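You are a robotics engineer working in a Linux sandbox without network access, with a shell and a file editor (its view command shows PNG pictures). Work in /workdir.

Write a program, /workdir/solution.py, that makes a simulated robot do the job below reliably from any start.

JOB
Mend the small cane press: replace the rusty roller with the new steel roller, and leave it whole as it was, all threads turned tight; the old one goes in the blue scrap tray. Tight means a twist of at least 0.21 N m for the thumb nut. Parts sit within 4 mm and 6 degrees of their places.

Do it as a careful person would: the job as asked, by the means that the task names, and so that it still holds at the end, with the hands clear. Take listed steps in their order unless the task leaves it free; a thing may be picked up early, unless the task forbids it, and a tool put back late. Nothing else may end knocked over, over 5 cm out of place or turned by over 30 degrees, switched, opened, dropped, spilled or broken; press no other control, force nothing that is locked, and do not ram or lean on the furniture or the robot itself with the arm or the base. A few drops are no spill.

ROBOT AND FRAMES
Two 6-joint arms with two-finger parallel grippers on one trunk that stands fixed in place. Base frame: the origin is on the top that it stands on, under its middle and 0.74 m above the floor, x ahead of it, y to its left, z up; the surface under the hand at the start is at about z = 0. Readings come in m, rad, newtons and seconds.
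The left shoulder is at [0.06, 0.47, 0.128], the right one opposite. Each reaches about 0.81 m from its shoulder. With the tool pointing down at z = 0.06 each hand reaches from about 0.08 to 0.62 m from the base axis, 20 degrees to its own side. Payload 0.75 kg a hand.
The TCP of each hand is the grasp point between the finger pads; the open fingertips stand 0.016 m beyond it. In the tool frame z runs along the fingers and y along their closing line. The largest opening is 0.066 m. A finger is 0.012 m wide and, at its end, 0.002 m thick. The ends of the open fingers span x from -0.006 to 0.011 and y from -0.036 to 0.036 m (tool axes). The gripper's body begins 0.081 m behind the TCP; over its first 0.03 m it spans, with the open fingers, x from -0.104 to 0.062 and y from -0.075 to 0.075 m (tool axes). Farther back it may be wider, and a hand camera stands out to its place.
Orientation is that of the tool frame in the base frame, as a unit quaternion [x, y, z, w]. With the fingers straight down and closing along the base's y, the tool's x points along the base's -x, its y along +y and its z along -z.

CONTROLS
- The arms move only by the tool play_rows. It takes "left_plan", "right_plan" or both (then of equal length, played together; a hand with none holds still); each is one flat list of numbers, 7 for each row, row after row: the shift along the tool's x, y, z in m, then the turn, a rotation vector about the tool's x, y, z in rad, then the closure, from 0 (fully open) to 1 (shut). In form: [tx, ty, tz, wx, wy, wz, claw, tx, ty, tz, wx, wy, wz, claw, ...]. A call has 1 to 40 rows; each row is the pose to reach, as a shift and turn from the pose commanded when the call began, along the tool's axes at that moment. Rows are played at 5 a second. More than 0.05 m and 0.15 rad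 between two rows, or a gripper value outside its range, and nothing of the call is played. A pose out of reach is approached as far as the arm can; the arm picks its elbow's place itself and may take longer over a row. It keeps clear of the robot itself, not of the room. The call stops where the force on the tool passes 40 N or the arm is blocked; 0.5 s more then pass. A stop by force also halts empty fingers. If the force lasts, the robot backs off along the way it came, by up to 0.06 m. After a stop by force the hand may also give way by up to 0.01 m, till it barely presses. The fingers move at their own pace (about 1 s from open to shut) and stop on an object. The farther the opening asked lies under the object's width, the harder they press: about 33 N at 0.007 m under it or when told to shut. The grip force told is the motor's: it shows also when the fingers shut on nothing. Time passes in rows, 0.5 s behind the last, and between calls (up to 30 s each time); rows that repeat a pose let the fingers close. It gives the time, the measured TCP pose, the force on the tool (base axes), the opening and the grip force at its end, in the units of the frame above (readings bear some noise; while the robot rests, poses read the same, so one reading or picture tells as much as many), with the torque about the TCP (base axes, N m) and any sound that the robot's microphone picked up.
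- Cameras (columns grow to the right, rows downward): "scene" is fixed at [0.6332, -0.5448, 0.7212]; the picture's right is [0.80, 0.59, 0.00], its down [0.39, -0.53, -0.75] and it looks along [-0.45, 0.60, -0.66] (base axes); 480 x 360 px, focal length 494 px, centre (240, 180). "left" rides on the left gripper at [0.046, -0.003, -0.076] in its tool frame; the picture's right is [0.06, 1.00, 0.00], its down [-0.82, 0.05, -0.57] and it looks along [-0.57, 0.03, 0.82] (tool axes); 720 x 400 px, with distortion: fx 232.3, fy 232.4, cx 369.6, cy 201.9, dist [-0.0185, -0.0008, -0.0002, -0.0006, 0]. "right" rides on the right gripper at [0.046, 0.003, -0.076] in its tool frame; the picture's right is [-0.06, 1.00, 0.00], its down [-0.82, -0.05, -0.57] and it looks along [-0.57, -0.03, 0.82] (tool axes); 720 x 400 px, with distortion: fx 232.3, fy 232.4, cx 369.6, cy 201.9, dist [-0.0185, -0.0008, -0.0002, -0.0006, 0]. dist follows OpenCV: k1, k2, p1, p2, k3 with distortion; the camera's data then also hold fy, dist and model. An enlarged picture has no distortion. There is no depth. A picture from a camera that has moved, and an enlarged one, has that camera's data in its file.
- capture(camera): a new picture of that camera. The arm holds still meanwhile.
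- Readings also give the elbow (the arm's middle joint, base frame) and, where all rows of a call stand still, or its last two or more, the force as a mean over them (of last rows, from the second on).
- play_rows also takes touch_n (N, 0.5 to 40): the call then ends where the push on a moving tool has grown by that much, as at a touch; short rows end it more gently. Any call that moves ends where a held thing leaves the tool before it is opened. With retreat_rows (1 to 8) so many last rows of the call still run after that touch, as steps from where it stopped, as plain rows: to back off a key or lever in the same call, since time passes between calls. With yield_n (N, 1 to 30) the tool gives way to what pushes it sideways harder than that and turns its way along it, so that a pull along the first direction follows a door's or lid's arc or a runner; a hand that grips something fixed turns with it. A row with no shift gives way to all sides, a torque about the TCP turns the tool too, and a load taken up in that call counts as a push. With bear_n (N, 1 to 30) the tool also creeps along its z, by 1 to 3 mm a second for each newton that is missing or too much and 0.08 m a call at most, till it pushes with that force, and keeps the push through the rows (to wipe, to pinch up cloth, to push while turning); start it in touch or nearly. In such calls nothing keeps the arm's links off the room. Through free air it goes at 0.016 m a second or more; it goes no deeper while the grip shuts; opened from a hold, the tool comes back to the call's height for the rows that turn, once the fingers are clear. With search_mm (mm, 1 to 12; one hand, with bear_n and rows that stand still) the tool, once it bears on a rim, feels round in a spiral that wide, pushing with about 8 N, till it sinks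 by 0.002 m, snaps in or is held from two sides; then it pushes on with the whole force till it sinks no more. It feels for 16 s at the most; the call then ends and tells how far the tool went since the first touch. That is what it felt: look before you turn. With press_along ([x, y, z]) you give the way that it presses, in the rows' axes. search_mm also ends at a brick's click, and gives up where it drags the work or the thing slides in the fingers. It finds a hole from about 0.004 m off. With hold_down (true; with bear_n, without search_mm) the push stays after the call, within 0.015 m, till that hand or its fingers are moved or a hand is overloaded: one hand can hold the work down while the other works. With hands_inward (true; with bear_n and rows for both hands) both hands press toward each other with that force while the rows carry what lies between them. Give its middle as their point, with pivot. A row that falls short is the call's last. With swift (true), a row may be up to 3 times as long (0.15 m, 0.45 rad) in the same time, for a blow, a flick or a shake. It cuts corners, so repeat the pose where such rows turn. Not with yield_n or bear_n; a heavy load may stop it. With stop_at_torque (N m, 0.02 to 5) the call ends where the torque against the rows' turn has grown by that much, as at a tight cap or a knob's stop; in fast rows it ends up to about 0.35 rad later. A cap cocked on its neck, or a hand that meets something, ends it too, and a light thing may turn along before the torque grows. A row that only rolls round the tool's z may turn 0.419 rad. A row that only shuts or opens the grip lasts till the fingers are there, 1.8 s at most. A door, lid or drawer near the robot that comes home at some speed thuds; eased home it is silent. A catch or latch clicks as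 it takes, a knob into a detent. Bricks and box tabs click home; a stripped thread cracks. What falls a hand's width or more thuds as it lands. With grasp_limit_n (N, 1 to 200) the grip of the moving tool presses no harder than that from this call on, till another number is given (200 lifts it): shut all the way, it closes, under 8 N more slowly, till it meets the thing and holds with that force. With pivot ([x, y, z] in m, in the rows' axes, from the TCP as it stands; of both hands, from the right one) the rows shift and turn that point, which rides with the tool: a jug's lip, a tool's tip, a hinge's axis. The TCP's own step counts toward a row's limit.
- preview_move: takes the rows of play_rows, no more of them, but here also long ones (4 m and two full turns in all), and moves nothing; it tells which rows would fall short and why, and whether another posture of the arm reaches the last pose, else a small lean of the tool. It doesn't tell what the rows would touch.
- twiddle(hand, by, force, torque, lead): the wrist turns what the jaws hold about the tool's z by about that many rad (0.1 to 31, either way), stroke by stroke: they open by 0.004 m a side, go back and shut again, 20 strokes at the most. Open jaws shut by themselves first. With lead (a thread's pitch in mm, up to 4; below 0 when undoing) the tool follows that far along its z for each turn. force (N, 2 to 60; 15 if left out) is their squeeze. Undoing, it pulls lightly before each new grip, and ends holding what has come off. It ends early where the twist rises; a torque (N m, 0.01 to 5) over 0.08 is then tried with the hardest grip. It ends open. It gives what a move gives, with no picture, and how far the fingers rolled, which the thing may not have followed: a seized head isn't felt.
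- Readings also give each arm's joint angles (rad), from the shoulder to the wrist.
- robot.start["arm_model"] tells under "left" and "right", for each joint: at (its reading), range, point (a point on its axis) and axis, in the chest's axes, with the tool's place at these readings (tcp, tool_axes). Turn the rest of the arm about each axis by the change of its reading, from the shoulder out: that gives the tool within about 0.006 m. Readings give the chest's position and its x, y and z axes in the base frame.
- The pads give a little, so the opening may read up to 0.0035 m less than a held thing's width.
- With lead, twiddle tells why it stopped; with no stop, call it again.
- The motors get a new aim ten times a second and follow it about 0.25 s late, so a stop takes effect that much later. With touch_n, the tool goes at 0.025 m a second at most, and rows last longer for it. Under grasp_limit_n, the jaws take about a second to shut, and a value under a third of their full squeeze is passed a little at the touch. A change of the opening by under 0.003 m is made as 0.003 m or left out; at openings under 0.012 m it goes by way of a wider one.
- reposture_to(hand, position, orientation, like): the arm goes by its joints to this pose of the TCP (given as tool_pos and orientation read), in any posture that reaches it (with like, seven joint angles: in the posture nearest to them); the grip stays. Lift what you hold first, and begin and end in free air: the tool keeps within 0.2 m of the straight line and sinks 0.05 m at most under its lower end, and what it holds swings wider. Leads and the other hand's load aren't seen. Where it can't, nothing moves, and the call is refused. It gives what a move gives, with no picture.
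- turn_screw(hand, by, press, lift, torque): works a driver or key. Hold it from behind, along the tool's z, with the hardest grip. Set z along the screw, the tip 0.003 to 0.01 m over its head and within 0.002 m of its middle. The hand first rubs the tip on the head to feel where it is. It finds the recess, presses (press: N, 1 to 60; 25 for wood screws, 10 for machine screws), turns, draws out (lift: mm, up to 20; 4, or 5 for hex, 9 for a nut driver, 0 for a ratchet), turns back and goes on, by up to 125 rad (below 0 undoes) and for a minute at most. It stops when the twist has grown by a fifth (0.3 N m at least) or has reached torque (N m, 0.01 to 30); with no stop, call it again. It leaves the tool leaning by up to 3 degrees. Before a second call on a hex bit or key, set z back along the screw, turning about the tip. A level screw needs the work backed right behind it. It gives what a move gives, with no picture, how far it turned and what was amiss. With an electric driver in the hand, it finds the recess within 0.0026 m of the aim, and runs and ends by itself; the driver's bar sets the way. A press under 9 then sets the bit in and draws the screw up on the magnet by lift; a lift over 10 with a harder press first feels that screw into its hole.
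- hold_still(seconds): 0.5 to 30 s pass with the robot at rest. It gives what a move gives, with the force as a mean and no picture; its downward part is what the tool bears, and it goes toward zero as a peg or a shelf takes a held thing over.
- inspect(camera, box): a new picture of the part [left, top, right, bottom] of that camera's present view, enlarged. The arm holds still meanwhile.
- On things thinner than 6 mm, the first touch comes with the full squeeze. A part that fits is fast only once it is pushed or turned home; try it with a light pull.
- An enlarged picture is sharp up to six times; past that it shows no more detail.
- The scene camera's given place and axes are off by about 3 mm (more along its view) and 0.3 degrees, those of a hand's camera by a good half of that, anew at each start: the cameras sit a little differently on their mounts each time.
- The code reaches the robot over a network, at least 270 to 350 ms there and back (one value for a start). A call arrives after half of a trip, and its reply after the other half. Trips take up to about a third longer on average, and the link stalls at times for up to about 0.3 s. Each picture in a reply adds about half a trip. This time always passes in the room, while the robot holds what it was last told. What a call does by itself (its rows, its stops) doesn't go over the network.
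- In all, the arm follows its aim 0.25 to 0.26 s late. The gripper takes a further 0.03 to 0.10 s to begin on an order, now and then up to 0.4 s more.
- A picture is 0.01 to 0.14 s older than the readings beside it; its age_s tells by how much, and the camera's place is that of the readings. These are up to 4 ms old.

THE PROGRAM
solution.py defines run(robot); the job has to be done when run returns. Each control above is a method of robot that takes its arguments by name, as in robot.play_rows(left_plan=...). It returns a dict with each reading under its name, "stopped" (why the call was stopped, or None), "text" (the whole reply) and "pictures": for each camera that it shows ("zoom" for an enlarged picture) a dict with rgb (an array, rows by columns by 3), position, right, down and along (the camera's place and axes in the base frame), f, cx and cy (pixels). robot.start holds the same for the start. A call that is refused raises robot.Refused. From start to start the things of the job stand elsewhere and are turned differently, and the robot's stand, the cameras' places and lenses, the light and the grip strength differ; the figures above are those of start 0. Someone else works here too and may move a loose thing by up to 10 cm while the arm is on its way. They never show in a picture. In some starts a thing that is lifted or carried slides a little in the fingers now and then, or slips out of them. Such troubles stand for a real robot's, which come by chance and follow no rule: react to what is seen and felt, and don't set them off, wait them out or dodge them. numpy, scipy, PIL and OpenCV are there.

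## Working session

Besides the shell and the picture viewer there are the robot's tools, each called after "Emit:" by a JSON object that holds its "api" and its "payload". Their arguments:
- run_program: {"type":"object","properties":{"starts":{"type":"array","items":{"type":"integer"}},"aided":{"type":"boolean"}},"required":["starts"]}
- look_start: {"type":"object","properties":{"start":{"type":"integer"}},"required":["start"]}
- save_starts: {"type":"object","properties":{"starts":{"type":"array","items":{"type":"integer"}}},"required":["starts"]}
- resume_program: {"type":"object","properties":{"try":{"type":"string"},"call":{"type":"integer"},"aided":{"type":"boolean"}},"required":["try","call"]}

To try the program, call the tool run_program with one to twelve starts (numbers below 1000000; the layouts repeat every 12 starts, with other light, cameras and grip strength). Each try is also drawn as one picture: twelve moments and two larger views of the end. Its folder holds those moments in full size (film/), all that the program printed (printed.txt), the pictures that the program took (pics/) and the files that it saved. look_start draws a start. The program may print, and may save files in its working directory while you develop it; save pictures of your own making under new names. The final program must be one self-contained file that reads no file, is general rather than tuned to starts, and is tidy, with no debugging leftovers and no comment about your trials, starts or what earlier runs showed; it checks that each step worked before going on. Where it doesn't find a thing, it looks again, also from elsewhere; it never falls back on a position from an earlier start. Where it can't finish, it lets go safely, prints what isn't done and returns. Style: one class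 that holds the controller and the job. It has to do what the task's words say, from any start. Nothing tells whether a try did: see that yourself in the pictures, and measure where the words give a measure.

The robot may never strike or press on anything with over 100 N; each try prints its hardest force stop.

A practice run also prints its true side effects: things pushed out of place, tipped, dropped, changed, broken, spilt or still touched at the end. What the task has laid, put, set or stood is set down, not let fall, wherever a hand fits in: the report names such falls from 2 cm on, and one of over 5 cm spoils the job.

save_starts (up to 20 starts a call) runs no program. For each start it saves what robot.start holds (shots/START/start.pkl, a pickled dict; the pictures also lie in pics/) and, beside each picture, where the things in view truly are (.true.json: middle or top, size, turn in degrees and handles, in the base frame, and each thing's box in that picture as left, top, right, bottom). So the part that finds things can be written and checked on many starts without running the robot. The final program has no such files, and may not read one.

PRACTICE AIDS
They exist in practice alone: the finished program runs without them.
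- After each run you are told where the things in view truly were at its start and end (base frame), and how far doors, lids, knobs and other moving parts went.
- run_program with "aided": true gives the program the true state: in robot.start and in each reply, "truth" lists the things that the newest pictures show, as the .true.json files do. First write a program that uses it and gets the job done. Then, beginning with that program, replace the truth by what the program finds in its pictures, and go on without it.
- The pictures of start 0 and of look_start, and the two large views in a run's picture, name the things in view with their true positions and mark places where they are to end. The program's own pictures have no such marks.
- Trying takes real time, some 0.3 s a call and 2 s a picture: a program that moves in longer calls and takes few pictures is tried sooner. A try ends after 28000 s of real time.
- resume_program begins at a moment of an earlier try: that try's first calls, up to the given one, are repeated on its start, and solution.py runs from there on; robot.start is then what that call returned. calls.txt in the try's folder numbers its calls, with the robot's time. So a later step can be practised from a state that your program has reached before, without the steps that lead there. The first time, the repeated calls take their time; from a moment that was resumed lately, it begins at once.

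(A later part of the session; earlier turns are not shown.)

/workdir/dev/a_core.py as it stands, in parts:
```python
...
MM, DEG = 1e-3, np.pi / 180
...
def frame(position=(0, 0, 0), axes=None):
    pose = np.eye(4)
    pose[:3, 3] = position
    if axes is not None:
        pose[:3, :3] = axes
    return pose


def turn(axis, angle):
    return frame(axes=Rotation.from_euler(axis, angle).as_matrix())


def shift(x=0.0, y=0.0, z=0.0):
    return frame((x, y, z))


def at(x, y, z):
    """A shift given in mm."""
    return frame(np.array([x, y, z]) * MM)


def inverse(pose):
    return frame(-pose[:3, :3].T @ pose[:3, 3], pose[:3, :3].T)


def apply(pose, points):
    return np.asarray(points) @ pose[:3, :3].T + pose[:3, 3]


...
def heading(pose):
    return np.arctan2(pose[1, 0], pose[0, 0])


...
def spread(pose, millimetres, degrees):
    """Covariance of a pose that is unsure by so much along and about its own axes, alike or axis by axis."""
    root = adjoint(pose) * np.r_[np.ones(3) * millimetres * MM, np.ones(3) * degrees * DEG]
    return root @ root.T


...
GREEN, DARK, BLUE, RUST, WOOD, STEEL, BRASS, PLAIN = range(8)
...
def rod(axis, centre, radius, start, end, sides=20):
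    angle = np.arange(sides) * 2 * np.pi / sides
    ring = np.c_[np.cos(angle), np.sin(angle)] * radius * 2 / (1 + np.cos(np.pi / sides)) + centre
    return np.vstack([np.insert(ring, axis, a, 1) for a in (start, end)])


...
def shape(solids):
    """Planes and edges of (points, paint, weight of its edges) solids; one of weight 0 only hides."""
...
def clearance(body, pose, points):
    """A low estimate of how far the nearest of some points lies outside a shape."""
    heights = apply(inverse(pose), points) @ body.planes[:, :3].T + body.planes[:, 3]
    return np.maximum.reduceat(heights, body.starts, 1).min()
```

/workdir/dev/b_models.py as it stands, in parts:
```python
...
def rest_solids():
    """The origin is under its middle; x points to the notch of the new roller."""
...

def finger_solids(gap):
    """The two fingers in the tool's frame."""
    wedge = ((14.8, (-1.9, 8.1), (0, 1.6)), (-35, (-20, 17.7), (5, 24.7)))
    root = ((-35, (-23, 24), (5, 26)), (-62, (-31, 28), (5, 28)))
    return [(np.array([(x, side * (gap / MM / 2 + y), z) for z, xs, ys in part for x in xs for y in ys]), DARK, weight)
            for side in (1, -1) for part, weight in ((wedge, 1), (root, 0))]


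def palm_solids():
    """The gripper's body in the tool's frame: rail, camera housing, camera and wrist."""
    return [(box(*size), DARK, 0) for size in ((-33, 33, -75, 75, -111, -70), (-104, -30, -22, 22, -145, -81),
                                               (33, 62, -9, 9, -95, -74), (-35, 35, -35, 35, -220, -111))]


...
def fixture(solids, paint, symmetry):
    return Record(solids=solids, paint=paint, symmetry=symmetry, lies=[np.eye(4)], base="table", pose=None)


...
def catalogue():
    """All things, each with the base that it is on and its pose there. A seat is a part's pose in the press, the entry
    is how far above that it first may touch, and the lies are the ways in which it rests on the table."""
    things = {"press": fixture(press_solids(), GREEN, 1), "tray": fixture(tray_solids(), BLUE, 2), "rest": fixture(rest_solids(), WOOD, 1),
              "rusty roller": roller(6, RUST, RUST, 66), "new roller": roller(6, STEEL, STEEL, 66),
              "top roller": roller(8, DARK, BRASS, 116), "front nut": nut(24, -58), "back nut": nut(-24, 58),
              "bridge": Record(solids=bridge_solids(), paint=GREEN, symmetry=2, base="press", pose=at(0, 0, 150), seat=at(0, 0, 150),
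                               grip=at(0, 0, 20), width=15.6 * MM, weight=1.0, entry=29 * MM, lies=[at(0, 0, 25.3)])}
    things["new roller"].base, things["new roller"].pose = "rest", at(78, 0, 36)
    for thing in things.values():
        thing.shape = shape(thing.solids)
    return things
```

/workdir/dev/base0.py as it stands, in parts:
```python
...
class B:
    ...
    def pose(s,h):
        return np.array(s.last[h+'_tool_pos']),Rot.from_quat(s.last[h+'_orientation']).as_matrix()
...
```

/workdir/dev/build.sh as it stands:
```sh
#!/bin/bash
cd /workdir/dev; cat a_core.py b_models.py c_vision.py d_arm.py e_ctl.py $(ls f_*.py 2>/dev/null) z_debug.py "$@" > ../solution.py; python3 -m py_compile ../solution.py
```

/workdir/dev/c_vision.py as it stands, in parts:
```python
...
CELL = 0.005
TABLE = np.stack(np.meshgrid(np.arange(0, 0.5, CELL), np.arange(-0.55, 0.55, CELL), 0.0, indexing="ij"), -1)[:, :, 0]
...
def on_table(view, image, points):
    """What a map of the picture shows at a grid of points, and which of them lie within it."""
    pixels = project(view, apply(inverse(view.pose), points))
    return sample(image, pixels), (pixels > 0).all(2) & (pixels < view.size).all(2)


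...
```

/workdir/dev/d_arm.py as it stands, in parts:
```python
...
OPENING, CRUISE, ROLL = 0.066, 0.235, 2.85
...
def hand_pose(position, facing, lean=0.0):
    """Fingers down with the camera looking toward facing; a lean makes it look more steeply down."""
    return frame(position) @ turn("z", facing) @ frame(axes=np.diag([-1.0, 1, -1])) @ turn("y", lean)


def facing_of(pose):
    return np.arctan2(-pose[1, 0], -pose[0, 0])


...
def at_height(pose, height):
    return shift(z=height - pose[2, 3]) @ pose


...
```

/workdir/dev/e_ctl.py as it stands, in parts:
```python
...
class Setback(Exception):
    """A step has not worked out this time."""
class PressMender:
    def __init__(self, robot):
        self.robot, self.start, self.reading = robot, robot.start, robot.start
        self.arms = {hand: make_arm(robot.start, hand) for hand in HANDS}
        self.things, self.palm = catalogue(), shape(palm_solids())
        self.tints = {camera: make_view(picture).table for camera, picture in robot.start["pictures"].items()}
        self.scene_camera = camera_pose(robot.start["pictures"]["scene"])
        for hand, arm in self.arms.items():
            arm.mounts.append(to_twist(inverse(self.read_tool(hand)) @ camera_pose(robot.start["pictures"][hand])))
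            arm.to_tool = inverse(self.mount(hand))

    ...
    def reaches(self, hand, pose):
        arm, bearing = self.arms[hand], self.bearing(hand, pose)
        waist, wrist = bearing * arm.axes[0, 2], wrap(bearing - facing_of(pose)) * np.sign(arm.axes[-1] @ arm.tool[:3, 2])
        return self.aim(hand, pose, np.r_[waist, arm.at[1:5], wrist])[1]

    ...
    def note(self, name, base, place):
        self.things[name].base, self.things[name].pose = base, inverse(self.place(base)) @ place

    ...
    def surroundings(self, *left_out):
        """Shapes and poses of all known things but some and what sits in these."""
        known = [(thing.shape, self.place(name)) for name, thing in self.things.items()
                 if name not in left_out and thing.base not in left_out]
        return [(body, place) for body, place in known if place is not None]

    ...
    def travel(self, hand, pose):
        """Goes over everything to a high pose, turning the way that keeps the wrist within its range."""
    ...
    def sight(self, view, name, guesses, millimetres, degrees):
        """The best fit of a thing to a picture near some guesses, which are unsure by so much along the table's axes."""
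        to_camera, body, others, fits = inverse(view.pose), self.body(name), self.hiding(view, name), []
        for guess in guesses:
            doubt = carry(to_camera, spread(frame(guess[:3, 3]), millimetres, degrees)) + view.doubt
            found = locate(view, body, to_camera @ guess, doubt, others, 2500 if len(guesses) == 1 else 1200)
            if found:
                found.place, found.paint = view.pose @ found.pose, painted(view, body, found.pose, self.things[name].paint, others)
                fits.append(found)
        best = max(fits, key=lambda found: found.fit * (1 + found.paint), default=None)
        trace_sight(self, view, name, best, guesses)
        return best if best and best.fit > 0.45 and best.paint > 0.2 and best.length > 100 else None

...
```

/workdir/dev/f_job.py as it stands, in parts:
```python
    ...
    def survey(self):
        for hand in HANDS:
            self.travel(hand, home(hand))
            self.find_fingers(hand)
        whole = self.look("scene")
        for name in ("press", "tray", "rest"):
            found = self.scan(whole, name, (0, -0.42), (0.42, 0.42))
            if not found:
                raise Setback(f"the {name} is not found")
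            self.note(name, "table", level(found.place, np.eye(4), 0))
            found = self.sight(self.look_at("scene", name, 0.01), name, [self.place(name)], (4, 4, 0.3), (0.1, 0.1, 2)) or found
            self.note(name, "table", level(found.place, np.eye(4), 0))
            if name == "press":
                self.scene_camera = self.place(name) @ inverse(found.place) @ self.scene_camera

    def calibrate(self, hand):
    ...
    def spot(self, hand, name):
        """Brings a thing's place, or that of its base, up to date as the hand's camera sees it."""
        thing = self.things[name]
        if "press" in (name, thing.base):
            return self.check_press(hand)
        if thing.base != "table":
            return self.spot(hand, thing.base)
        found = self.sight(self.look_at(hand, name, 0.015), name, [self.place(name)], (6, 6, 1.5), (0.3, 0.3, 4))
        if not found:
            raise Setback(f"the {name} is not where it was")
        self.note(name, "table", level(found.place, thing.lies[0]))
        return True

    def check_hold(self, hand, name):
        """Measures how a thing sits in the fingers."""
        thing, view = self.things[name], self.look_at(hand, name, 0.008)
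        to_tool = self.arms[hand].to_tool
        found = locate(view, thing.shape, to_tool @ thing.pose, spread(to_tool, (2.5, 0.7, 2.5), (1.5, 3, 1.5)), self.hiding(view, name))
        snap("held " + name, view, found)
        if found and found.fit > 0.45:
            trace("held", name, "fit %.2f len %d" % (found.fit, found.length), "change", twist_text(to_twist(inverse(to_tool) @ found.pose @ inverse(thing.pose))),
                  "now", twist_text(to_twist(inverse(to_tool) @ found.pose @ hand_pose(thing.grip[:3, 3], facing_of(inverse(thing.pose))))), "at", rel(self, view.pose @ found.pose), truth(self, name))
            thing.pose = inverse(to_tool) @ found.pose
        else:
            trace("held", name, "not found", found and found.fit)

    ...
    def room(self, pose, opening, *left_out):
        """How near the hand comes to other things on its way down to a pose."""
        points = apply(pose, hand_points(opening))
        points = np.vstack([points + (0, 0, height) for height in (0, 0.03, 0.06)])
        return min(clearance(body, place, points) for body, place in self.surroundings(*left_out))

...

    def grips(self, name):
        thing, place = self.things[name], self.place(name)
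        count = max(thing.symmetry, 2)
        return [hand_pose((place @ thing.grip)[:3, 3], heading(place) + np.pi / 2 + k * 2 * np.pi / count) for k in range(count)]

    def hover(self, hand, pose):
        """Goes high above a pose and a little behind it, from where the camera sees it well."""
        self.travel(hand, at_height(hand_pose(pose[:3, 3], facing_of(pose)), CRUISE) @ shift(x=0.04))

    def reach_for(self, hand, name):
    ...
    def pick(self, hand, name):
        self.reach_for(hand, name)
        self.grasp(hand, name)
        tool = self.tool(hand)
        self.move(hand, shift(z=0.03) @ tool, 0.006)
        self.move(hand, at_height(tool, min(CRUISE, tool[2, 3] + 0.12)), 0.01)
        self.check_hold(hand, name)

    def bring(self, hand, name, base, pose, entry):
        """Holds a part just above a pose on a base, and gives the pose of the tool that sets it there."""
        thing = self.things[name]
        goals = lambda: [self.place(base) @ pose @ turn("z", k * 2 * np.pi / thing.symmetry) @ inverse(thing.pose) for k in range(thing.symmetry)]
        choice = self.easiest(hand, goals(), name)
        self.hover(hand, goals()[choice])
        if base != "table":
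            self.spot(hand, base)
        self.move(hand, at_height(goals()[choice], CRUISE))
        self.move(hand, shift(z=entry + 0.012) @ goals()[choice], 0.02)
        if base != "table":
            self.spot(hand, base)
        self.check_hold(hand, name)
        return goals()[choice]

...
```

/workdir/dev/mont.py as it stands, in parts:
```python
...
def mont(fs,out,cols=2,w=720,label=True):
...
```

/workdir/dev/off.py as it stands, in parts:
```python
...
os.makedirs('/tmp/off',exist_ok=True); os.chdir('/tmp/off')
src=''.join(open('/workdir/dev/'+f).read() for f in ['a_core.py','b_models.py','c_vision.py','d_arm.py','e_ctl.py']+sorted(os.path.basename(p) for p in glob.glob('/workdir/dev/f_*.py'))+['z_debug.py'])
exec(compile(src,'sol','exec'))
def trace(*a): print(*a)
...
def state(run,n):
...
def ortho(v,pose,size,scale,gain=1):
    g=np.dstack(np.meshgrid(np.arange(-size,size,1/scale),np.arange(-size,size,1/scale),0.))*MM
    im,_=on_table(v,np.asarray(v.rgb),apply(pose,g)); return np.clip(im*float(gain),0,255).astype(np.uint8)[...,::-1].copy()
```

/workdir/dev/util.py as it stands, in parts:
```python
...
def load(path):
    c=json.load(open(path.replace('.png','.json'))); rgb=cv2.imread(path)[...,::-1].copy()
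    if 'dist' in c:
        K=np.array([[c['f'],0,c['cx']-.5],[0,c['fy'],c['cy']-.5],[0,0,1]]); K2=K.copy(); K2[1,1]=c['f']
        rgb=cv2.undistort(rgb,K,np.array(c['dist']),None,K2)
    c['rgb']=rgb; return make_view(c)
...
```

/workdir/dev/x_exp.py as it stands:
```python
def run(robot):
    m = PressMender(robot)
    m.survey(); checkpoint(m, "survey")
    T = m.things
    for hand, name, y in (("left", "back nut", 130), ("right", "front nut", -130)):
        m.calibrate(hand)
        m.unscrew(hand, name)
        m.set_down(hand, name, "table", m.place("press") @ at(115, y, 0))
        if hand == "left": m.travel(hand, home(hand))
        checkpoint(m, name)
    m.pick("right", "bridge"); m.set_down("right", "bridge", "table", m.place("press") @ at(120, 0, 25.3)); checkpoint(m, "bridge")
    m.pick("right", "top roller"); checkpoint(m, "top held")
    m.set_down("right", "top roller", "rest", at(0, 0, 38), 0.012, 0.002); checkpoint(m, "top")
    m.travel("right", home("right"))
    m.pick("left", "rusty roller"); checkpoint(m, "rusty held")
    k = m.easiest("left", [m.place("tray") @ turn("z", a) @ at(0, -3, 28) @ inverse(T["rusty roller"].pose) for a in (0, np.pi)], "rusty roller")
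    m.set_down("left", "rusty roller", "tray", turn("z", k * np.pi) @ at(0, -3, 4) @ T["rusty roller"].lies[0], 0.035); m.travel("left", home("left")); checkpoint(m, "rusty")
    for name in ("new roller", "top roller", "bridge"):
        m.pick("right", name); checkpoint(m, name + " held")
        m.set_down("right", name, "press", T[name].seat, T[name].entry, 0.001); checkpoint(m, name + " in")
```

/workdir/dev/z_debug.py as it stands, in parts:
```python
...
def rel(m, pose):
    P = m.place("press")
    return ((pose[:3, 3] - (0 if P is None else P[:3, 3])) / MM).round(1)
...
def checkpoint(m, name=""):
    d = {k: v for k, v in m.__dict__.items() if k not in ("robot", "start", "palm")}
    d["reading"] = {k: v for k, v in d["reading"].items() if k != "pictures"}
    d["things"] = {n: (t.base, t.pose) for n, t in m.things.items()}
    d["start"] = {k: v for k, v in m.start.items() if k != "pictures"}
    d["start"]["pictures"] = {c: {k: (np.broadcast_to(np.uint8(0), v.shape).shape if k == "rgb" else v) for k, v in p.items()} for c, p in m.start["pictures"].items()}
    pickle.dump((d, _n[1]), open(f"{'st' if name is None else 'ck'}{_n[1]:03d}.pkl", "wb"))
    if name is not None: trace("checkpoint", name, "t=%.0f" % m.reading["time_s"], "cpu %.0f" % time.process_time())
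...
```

View /tmp/m.png

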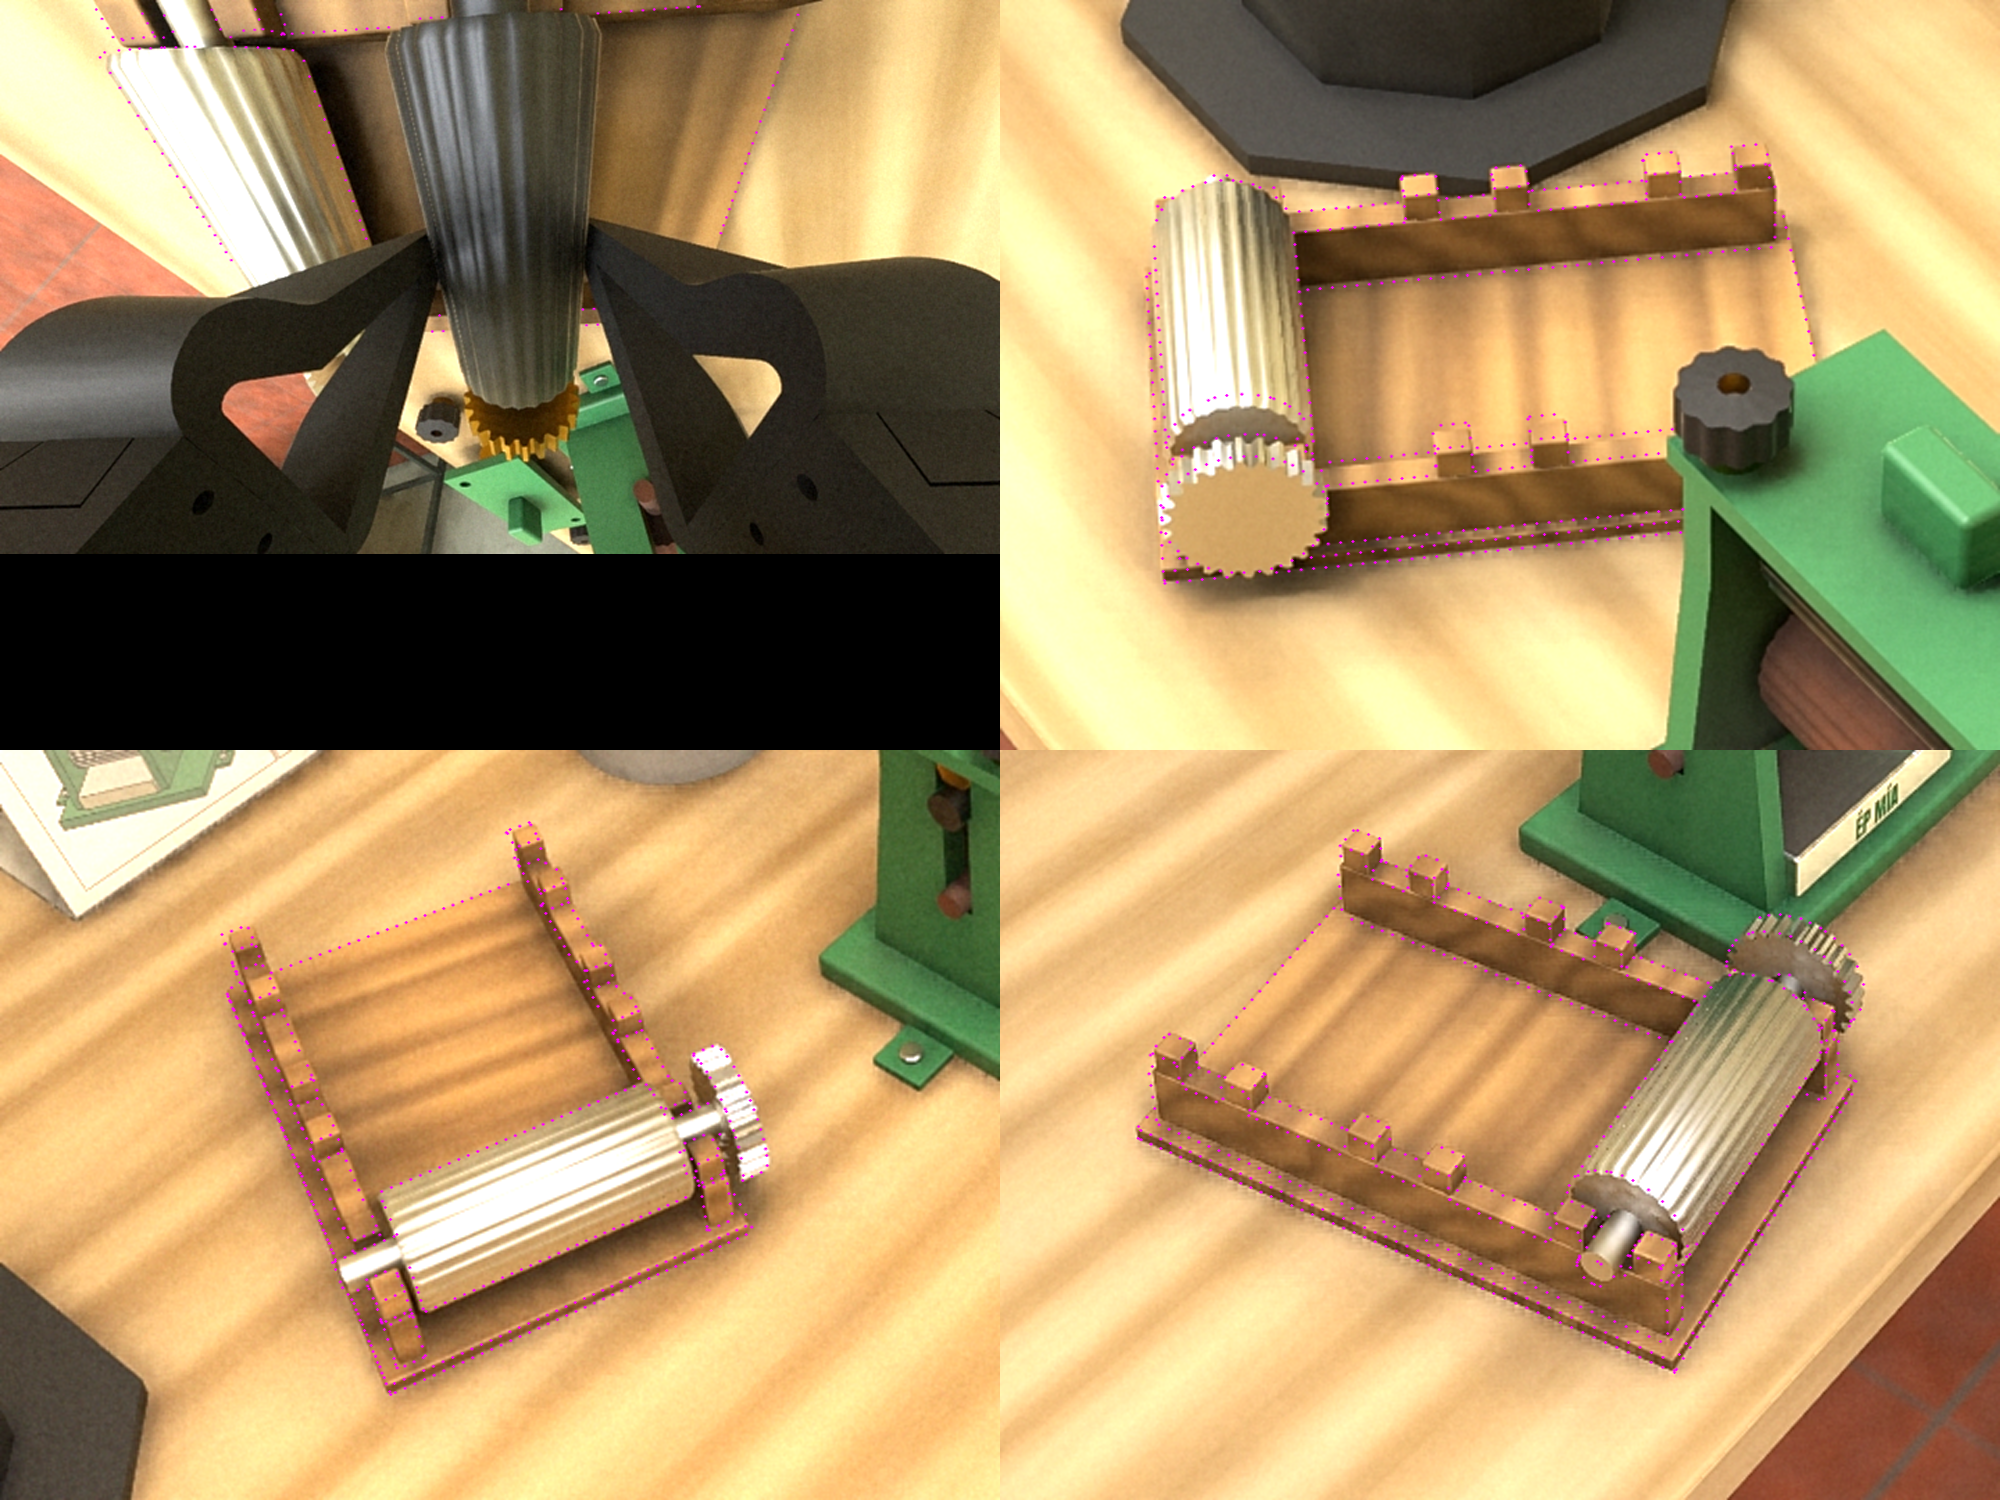

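```bash
cd /workdir/dev; python3 - <<'E'
s=open('f_job.py').read()
s=s.replace('''                self.scene_camera = self.place(name) @ inverse(found.place) @ self.scene_camera
''','''                correction = self.place(name) @ inverse(found.place)
                self.scene_camera, whole.pose = correction @ self.scene_camera, correction @ whole.pose
        bare, inside = on_table(whole, whole.bare, TABLE)
        bare = cv2.morphologyEx(np.uint8((bare > 0.5) & inside), cv2.MORPH_CLOSE, np.ones((3, 3), np.uint8))
        self.bare = cv2.distanceTransform(np.pad(bare, 1), cv2.DIST_L2, 5)[1:-1, 1:-1] * CELL
        cv2.imwrite("bare.png", cv2.resize(np.uint8(np.clip(self.bare * 3000, 0, 255)), None, fx=4, fy=4))
''')
s=s.replace('''    def hover(self, hand, pose):
        """Goes high above a pose and a little behind it, from where the camera sees it well."""
        self.travel(hand, at_height(hand_pose(pose[:3, 3], facing_of(pose)), CRUISE) @ shift(x=0.04))
''','''    def hover(self, hand, pose, aside=0.0):
        """Goes high above a pose and a little behind it, where the camera sees it well; aside, it sees past a load."""
        above = at_height(hand_pose(pose[:3, 3], facing_of(pose)), CRUISE)
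        middle = self.place("press")[0, 3] + 0.01
        self.travel(hand, min((above @ shift(0.04, side * aside) for side in (1, -1)), key=lambda pose: abs(pose[0, 3] - middle)))

    def free_place(self, hand, name, wished):
        """The bare place nearest to a wished one where a part and the hand that sets it there have room."""
        thing, spots = self.things[name], TABLE[::2, ::2].reshape(-1, 3)
        for spot in spots[np.argsort(np.linalg.norm(spots - wished[:3, 3], axis=1))]:
            for yaw in (0, np.pi / 2):
                place = frame(spot) @ turn("z", heading(wished) + yaw) @ thing.lies[0]
                points = apply(place, thing.shape.corners)
                cells = np.clip(np.round((points - TABLE[0, 0])[:, :2] / CELL).astype(int), 0, np.array(self.bare.shape) - 1)
                if self.bare[tuple(cells.T)].min() < 0.018 or self.bare[tuple(cells.mean(0).astype(int))] < 0.045:
                    continue
                if min(clearance(body, pose, points) for body, pose in self.surroundings(name)) > 0.018 and any(
                        self.reaches(hand, grip) and self.reaches(hand, at_height(grip, CRUISE) @ shift(x=0.04))
                        and self.room(grip, thing.width + 0.02, name) > 0.01 for grip in self.grips(name, place)):
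                    return place
        raise Setback(f"there is no room on the table for the {name}")
''')
s=s.replace('''    def grips(self, name):
        thing, place = self.things[name], self.place(name)
''','''    def grips(self, name, place=None):
        thing, place = self.things[name], self.place(name) if place is None else place
''')
s=s.replace('''        self.hover(hand, goals()[choice])
        if base''','''        self.hover(hand, goals()[choice], 0.09 * (base != "table" and thing.weight > 0.5))
        if base''')
s=s.replace("spread(to_tool, (2.5, 0.7, 2.5), (1.5, 3, 1.5))","spread(to_tool, (2.5, 0.7, 2.5), (1.5, 3, 9 if thing.symmetry > 2 else 1.5))")
s=s.replace("(6, 6, 1.5), (0.3, 0.3, 4))","(6, 6, 1.5), (0.3, 0.3, 9 if thing.symmetry > 2 else 4))")
open('f_job.py','w').write(s)
s=open('e_ctl.py').read()
s=s.replace("best.fit > 0.45 and best.paint","best.fit > 0.3 and best.paint")
open('e_ctl.py','w').write(s)
s=open('x_exp.py').read()
s=s.replace('''m.place("press") @ at(115, y, 0))''','''m.free_place(hand, name, m.place("press") @ at(105, y, 0)))''')
s=s.replace('''m.place("press") @ at(120, 0, 25.3))''','''m.free_place("right", "bridge", m.place("press") @ at(115, 0, 0)))''')
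s=s.replace('''    m.pick("right", "top roller"); checkpoint(m, "top held")''','''    for x, y, z, f in ((0, -30, 200, 90), (60, -40, 150, 120), (-40, 0, 150, 30), (0, 40, 160, -60)):
        p = m.place("rest") @ at(x, y, z)
        try: m.travel("right", hand_pose(p[:3, 3], heading(p) + f * DEG)); m.spot("right", "rest")
        except Setback as e: trace(e)
    m.pick("right", "top roller"); checkpoint(m, "top held")''').replace("(0, -30, 200, 90), (60, -40, 150, 120), (-40, 0, 150, 30), (0, 40, 160, -60)","(0, -30, 200, 90), (60, -40, 200, 120), (-40, 0, 200, 30)")
open('x_exp.py','w').write(s)
E
./build.sh x_exp.py; cat > t18.py <<'E'
from off import *
m,v=state('011_start6',5); m2,_=state('011_start6',120)
m.things=m2.things; m.scene_camera=m2.scene_camera
bare, inside = on_table(v, v.bare, TABLE)
bare = cv2.morphologyEx(np.uint8((bare > 0.5) & inside), cv2.MORPH_CLOSE, np.ones((3, 3), np.uint8))
m.bare = cv2.distanceTransform(np.pad(bare, 1), cv2.DIST_L2, 5)[1:-1, 1:-1] * CELL
im=cv2.resize(np.uint8(np.clip(m.bare * 3000, 0, 255)), None, fx=4, fy=4)
t=time.time(); p=m.free_place('right','front nut',m.place('press')@at(105,-130,0)); print(p[:3,3],time.time()-t); m.note('front nut','table',p)
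p=m.free_place('right','bridge',m.place('press')@at(115,0,0)); print(p[:3,3],time.time()-t)
mont([np.dstack([im]*3),ortho(v,shift(.25,0,0)@turn('z',np.pi/2)@turn('x',np.pi),550,.8)[240:640]],'/tmp/m.png',1,880)
E
ls ../runs/011_start6/st1[12]*; sed -i 's/,120)/,114)/' t18.py; python3 t18.py
```

```text
../runs/011_start6/st118.pkl
../runs/011_start6/st124.pklTraceback (most recent call last):
  File "/workdir/dev/t18.py", line 2, in <module>
    m,v=state('011_start6',5); m2,_=state('011_start6',114)
                                    ~~~~~^^^^^^^^^^^^^^^^^^
  File "/workdir/dev/off.py", line 11, in state
    m=restore(None,run,n,'st'); k=calls(run).index(n)
  File "sol", line 1098, in restore
FileNotFoundError: [Errno 2] No such file or directory: '/workdir/runs/011_start6/st114.pkl'
```

```bash
cd /workdir/dev; sed -i 's/,114)/,118)/' t18.py; python3 t18.py
```

```text
[ 0.35 -0.05  0.  ] 0.03575444221496582
[ 0.08 -0.14  0.03] 2.050955057144165
```

View /tmp/m.png

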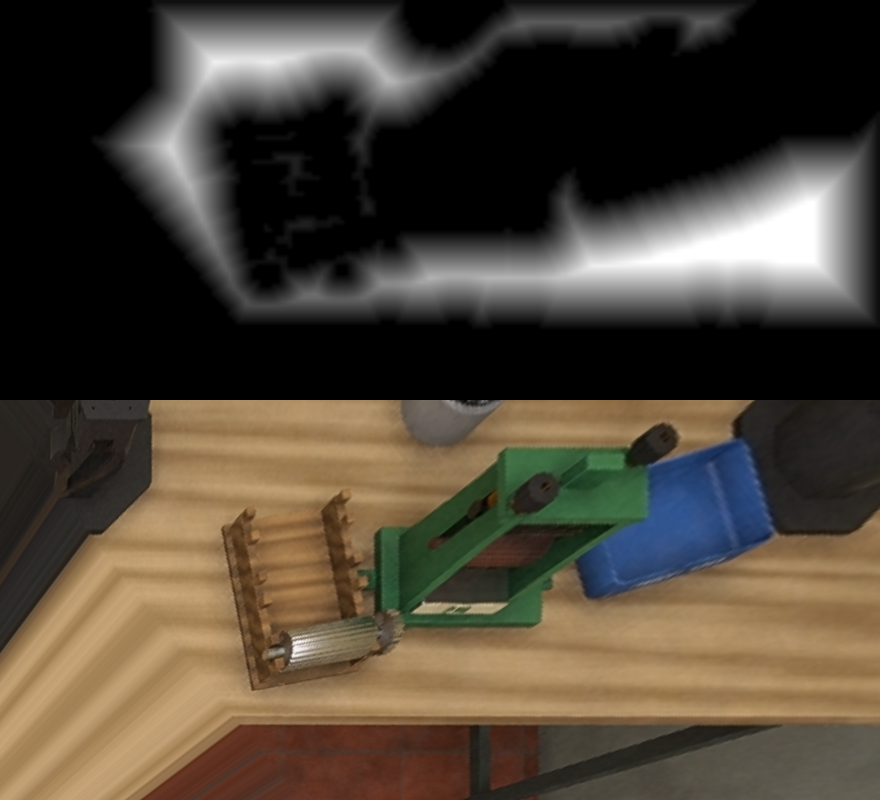

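```bash
cd /workdir/dev; python3 - <<'E'
s=open('b_models.py').read()
s=s.replace('''def finger_solids(gap):''','''def trunk_solids():
    """The robot's pole and the feet of its arms."""
    solids = [(rod(2, (0, 0), 50, 0, 90, 12), PLAIN, 0), (rod(2, (0, 0), 20, 0, 600, 8), PLAIN, 0)]
    return solids + [(rod(2, (60, y), radius, 0, top, 12), DARK, 0) for y in (-470, 470) for radius, top in ((105, 12), (60, 160))]


def finger_solids(gap):''')
s=s.replace('''"rest": fixture(rest_solids(), WOOD, 1),
''','''"rest": fixture(rest_solids(), WOOD, 1),
              "trunk": fixture(trunk_solids(), DARK, 1),
''')
s=s.replace('''at(78, 0, 36)
    for''','''at(78, 0, 36)
    things["trunk"].pose = np.eye(4)
    for''')
open('b_models.py','w').write(s)
s=open('f_job.py').read()
s=s.replace('''        thing, spots = self.things[name], TABLE[::2, ::2].reshape(-1, 3)
''','''        thing, spots = self.things[name], TABLE[::2, ::2].reshape(-1, 3)
        taken = self.surroundings(name) + [(self.things[other].shape, place) for other, place in self.parking.items() if other != name]
''').replace("for body, pose in self.surroundings(name)) > 0.018","for body, pose in taken) > 0.018")
open('f_job.py','w').write(s)
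s=open('e_ctl.py').read()
s=s.replace('''self.things, self.palm = catalogue(), shape(palm_solids())''','''self.things, self.palm, self.parking, self.bare = catalogue(), shape(palm_solids()), {}, None''')
open('e_ctl.py','w').write(s)
s=open('x_exp.py').read()
s=s.replace('''    T = m.things
''','''    T = m.things
    for hand, name, x, y in (("right", "bridge", 115, 0), ("right", "front nut", 105, -130), ("left", "back nut", 105, 130)):
        m.parking[name] = m.free_place(hand, name, m.place("press") @ at(x, y, 0)); trace(name, rel(m, m.parking[name]))
''').replace('''m.free_place(hand, name, m.place("press") @ at(105, y, 0))''','m.parking[name]').replace('''m.free_place("right", "bridge", m.place("press") @ at(115, 0, 0))''','m.parking["bridge"]')
open('x_exp.py','w').write(s)
E
./build.sh x_exp.py
```

```text
(no output)
```

Emit:
{"api": "run_program", "payload": {"starts": [0,1,6,3], "aided": true}}

```text
start 0: the program crashed; ended at 309 s after 146 calls; force stops 0; side effects: mill bridge is still touched; picture: runs/012_start0/film.png
truly, at the start (base frame, m): new steel roller middle [0.174, -0.241, 0.036], turned 66.0 degrees; dark top roller middle [0.22, 0.003, 0.116], turned 90.0 degrees; press bridge middle [0.22, 0.0, 0.15], turned 90.0 degrees; thumb nut middle [0.244, -0.058, 0.162], turned 90.0 degrees; thumb nut middle [0.196, 0.058, 0.162], turned 90.0 degrees; rusty roller middle [0.22, 0.003, 0.066], turned 90.0 degrees; blue scrap tray inside top [0.196, 0.25, 0.004], turned 90.0 degrees; blue scrap tray middle [0.196, 0.25, 0.018], turned 90.0 degrees; roller rest middle [0.1, -0.215, 0.021], turned 66.0 degrees
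truly, at the end (base frame, m): new steel roller middle [0.174, -0.241, 0.036], turned 66.0 degrees; dark top roller middle [0.22, 0.003, 0.116], turned 90.0 degrees; press bridge middle [0.339, -0.043, 0.215], turned 90.0 degrees; thumb nut middle [0.321, -0.127, 0.012], turned 30.0 degrees; thumb nut middle [0.33, 0.126, 0.012], turned 60.0 degrees; rusty roller middle [0.22, 0.003, 0.066], turned 90.0 degrees; blue scrap tray inside top [0.196, 0.25, 0.004], turned 90.0 degrees; roller rest middle [0.1, -0.215, 0.021], turned 66.0 degrees; blue scrap tray middle [0.196, 0.25, 0.018], turned 90.0 degrees
Traceback (most recent call last):
  File "solution.py", line 1127, in run
    m.pick("right", "bridge"); m.set_down("right", "bridge", "table", m.parking["bridge"]); checkpoint(m, "bridge")
                               ~~~~~~~~~~^^^^^^^^^^^^^^^^^^^^^^^^^^^^^^^^^^^^^^^^^^^^^^^^^
  File "solution.py", line 1013, in set_down
    goal = self.bring(hand, name, base, pose, entry)
  File "solution.py", line 999, in bring
    self.move(hand, at_height(goals()[choice], CRUISE))
    ~~~~~~~~~^^^^^^^^^^^^^^^^^^^^^^^^^^^^^^^^^^^^^^^^^^
  File "solution.py", line 716, in move
    reply = self.play(hand, [between(start, pose, share) for share in shares], hold, **options)
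  File "solution.py", line 700, in play
    raise Setback(f"the {hand} hand cannot reach {pose[:3, 3].round(3)}")
<run_path>.Setback: the right hand cannot reach [ 0.34 -0.02  0.23]

start 1: the program crashed; ended at 441 s after 213 calls; force stops 0; side effects: mill worn is still touched; picture: runs/012_start1/film.png
truly, at the start (base frame, m): new steel roller middle [0.227, -0.327, 0.036], turned 62.0 degrees; dark top roller middle [0.17, -0.047, 0.116], turned 90.0 degrees; press bridge middle [0.17, -0.05, 0.15], turned 90.0 degrees; thumb nut middle [0.194, -0.108, 0.162], turned 90.0 degrees; thumb nut middle [0.146, 0.008, 0.162], turned 90.0 degrees; rusty roller middle [0.17, -0.047, 0.066], turned 90.0 degrees; blue scrap tray inside top [0.15, 0.248, 0.004], turned 114.0 degrees; roller rest middle [0.155, -0.295, 0.021], turned 62.0 degrees; blue scrap tray middle [0.15, 0.248, 0.018], turned 114.0 degrees
truly, at the end (base frame, m): new steel roller middle [0.227, -0.327, 0.036], turned 62.0 degrees; dark top roller middle [0.158, -0.289, 0.038], turned 62.0 degrees; press bridge middle [0.289, -0.048, 0.026], turned 90.0 degrees; thumb nut middle [0.268, -0.177, 0.012], turned 30.0 degrees; thumb nut middle [0.276, 0.077, 0.012], turned 61.0 degrees; rusty roller middle [0.17, -0.047, 0.18], turned 90.0 degrees; blue scrap tray inside top [0.15, 0.248, 0.004], turned 114.0 degrees; roller rest middle [0.155, -0.295, 0.021], turned 62.0 degrees; blue scrap tray middle [0.15, 0.248, 0.018], turned 114.0 degrees; leaflet middle [-0.181, 0.033, 0.133], turned 84.0 degrees
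Traceback (most recent call last):
  File "solution.py", line 1137, in run
    m.set_down("left", "rusty roller", "tray", turn("z", k * np.pi) @ at(0, -3, 4) @ T["rusty roller"].lies[0], 0.035); m.travel("left", home("left")); checkpoint(m, "rusty")
    ~~~~~~~~~~^^^^^^^^^^^^^^^^^^^^^^^^^^^^^^^^^^^^^^^^^^^^^^^^^^^^^^^^^^^^^^^^^^^^^^^^^^^^^^^^^^^^^^^^^^^^^^^^^^^^^^^^
  File "solution.py", line 1013, in set_down
    goal = self.bring(hand, name, base, pose, entry)
  File "solution.py", line 996, in bring
    self.hover(hand, goals()[choice], 0.09 * (base != "table" and thing.weight > 0.5))
    ~~~~~~~~~~^^^^^^^^^^^^^^^^^^^^^^^^^^^^^^^^^^^^^^^^^^^^^^^^^^^^^^^^^^^^^^^^^^^^^^^^
  File "solution.py", line 940, in hover
    self.travel(hand, min((above @ shift(0.04, side * aside) for side in (1, -1)), key=lambda pose: abs(pose[0, 3] - middle)))
    ~~~~~~~~~~~^^^^^^^^^^^^^^^^^^^^^^^^^^^^^^^^^^^^^^^^^^^^^^^^^^^^^^^^^^^^^^^^^^^^^^^^^^^^^^^^^^^^^^^^^^^^^^^^^^^^^^^^^^^^^^^
  File "solution.py", line 729, in travel
    self.rise(hand)
    ~~~~~~~~~^^^^^^
  File "solution.py", line 725, in rise
    self.move(hand, at_height(tool, height), 0.015)
    ~~~~~~~~~^^^^^^^^^^^^^^^^^^^^^^^^^^^^^^^^^^^^^^
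  File "solution.py", line 716, in move
    reply = self.play(hand, [between(start, pose, share) for share in shares], hold, **options)
  File "solution.py", line 700, in play
    raise Setback(f"the {hand} hand cannot reach {pose[:3, 3].round(3)}")
<run_path>.Setback: the left hand cannot reach [ 0.17 -0.05  0.22]

start 6: the program crashed; ended at 402 s after 197 calls; force stops 0; side effects: mill upper is still touched; picture: runs/012_start6/film.png
truly, at the start (base frame, m): new steel roller middle [0.319, -0.171, 0.036], turned 101.0 degrees; dark top roller middle [0.22, 0.004, 0.116], turned 90.0 degrees; press bridge middle [0.22, 0.0, 0.15], turned 90.0 degrees; thumb nut middle [0.244, -0.058, 0.162], turned 90.0 degrees; thumb nut middle [0.196, 0.058, 0.162], turned 90.0 degrees; rusty roller middle [0.22, 0.004, 0.066], turned 90.0 degrees; blue scrap tray inside top [0.158, 0.259, 0.004], turned 107.0 degrees; blue scrap tray middle [0.158, 0.259, 0.018], turned 107.0 degrees; roller rest middle [0.244, -0.191, 0.021], turned 101.0 degrees
truly, at the end (base frame, m): new steel roller middle [0.319, -0.171, 0.036], turned 101.0 degrees; dark top roller middle [0.244, -0.183, 0.045], turned 101.0 degrees; press bridge middle [0.07, -0.146, 0.026], turned 90.0 degrees; thumb nut middle [0.35, -0.045, 0.012], turned 31.0 degrees; thumb nut middle [0.328, 0.13, 0.012], turned 60.0 degrees; rusty roller middle [0.22, 0.004, 0.066], turned 90.0 degrees; blue scrap tray inside top [0.158, 0.259, 0.004], turned 107.0 degrees; roller rest middle [0.244, -0.191, 0.021], turned 101.0 degrees; blue scrap tray middle [0.158, 0.259, 0.018], turned 107.0 degrees
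Traceback (most recent call last):
  File "solution.py", line 1133, in run
    m.set_down("right", "top roller", "rest", at(0, 0, 38), 0.012, 0.002); checkpoint(m, "top")
    ~~~~~~~~~~^^^^^^^^^^^^^^^^^^^^^^^^^^^^^^^^^^^^^^^^^^^^^^^^^^^^^^^^^^^
  File "solution.py", line 1020, in set_down
    raise Setback(f"the {name} does not go down")
<run_path>.Setback: the top roller does not go down

start 3: the program crashed; ended at 375 s after 178 calls; force stops 0; side effects: none; picture: runs/012_start3/film.png
truly, at the start (base frame, m): new steel roller middle [0.206, -0.275, 0.036], turned 87.0 degrees; dark top roller middle [0.17, -0.047, 0.116], turned 90.0 degrees; press bridge middle [0.17, -0.05, 0.15], turned 90.0 degrees; thumb nut middle [0.194, -0.108, 0.162], turned 90.0 degrees; thumb nut middle [0.146, 0.008, 0.162], turned 90.0 degrees; rusty roller middle [0.17, -0.047, 0.066], turned 90.0 degrees; blue scrap tray inside top [0.156, 0.195, 0.004], turned 88.0 degrees; roller rest middle [0.127, -0.276, 0.021], turned 87.0 degrees; blue scrap tray middle [0.156, 0.195, 0.018], turned 88.0 degrees
truly, at the end (base frame, m): new steel roller middle [0.206, -0.275, 0.036], turned 87.0 degrees; dark top roller middle [0.17, -0.047, 0.116], turned 90.0 degrees; press bridge middle [0.285, -0.045, 0.026], turned 90.0 degrees; thumb nut middle [0.274, -0.182, 0.012], turned 31.0 degrees; thumb nut middle [0.276, 0.072, 0.012], turned 60.0 degrees; rusty roller middle [0.17, -0.047, 0.066], turned 90.0 degrees; blue scrap tray inside top [0.156, 0.195, 0.004], turned 88.0 degrees; roller rest middle [0.127, -0.276, 0.021], turned 87.0 degrees; blue scrap tray middle [0.156, 0.195, 0.018], turned 88.0 degrees; leaflet middle [-0.183, -0.103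, 0.133], turned 89.0 degrees
Traceback (most recent call last):
  File "solution.py", line 1132, in run
    m.pick("right", "top roller"); checkpoint(m, "top held")
    ~~~~~~^^^^^^^^^^^^^^^^^^^^^^^
  File "solution.py", line 987, in pick
    self.move(hand, shift(z=0.03) @ tool, 0.006)
    ~~~~~~~~~^^^^^^^^^^^^^^^^^^^^^^^^^^^^^^^^^^^
  File "solution.py", line 718, in move
    raise Setback(f"the {hand} hand was stopped: {reply['stopped']}")
<run_path>.Setback: the right hand was stopped: stopped in row 6 (right hand): the held thing left the tool; the commanded pose is now the measured one
```

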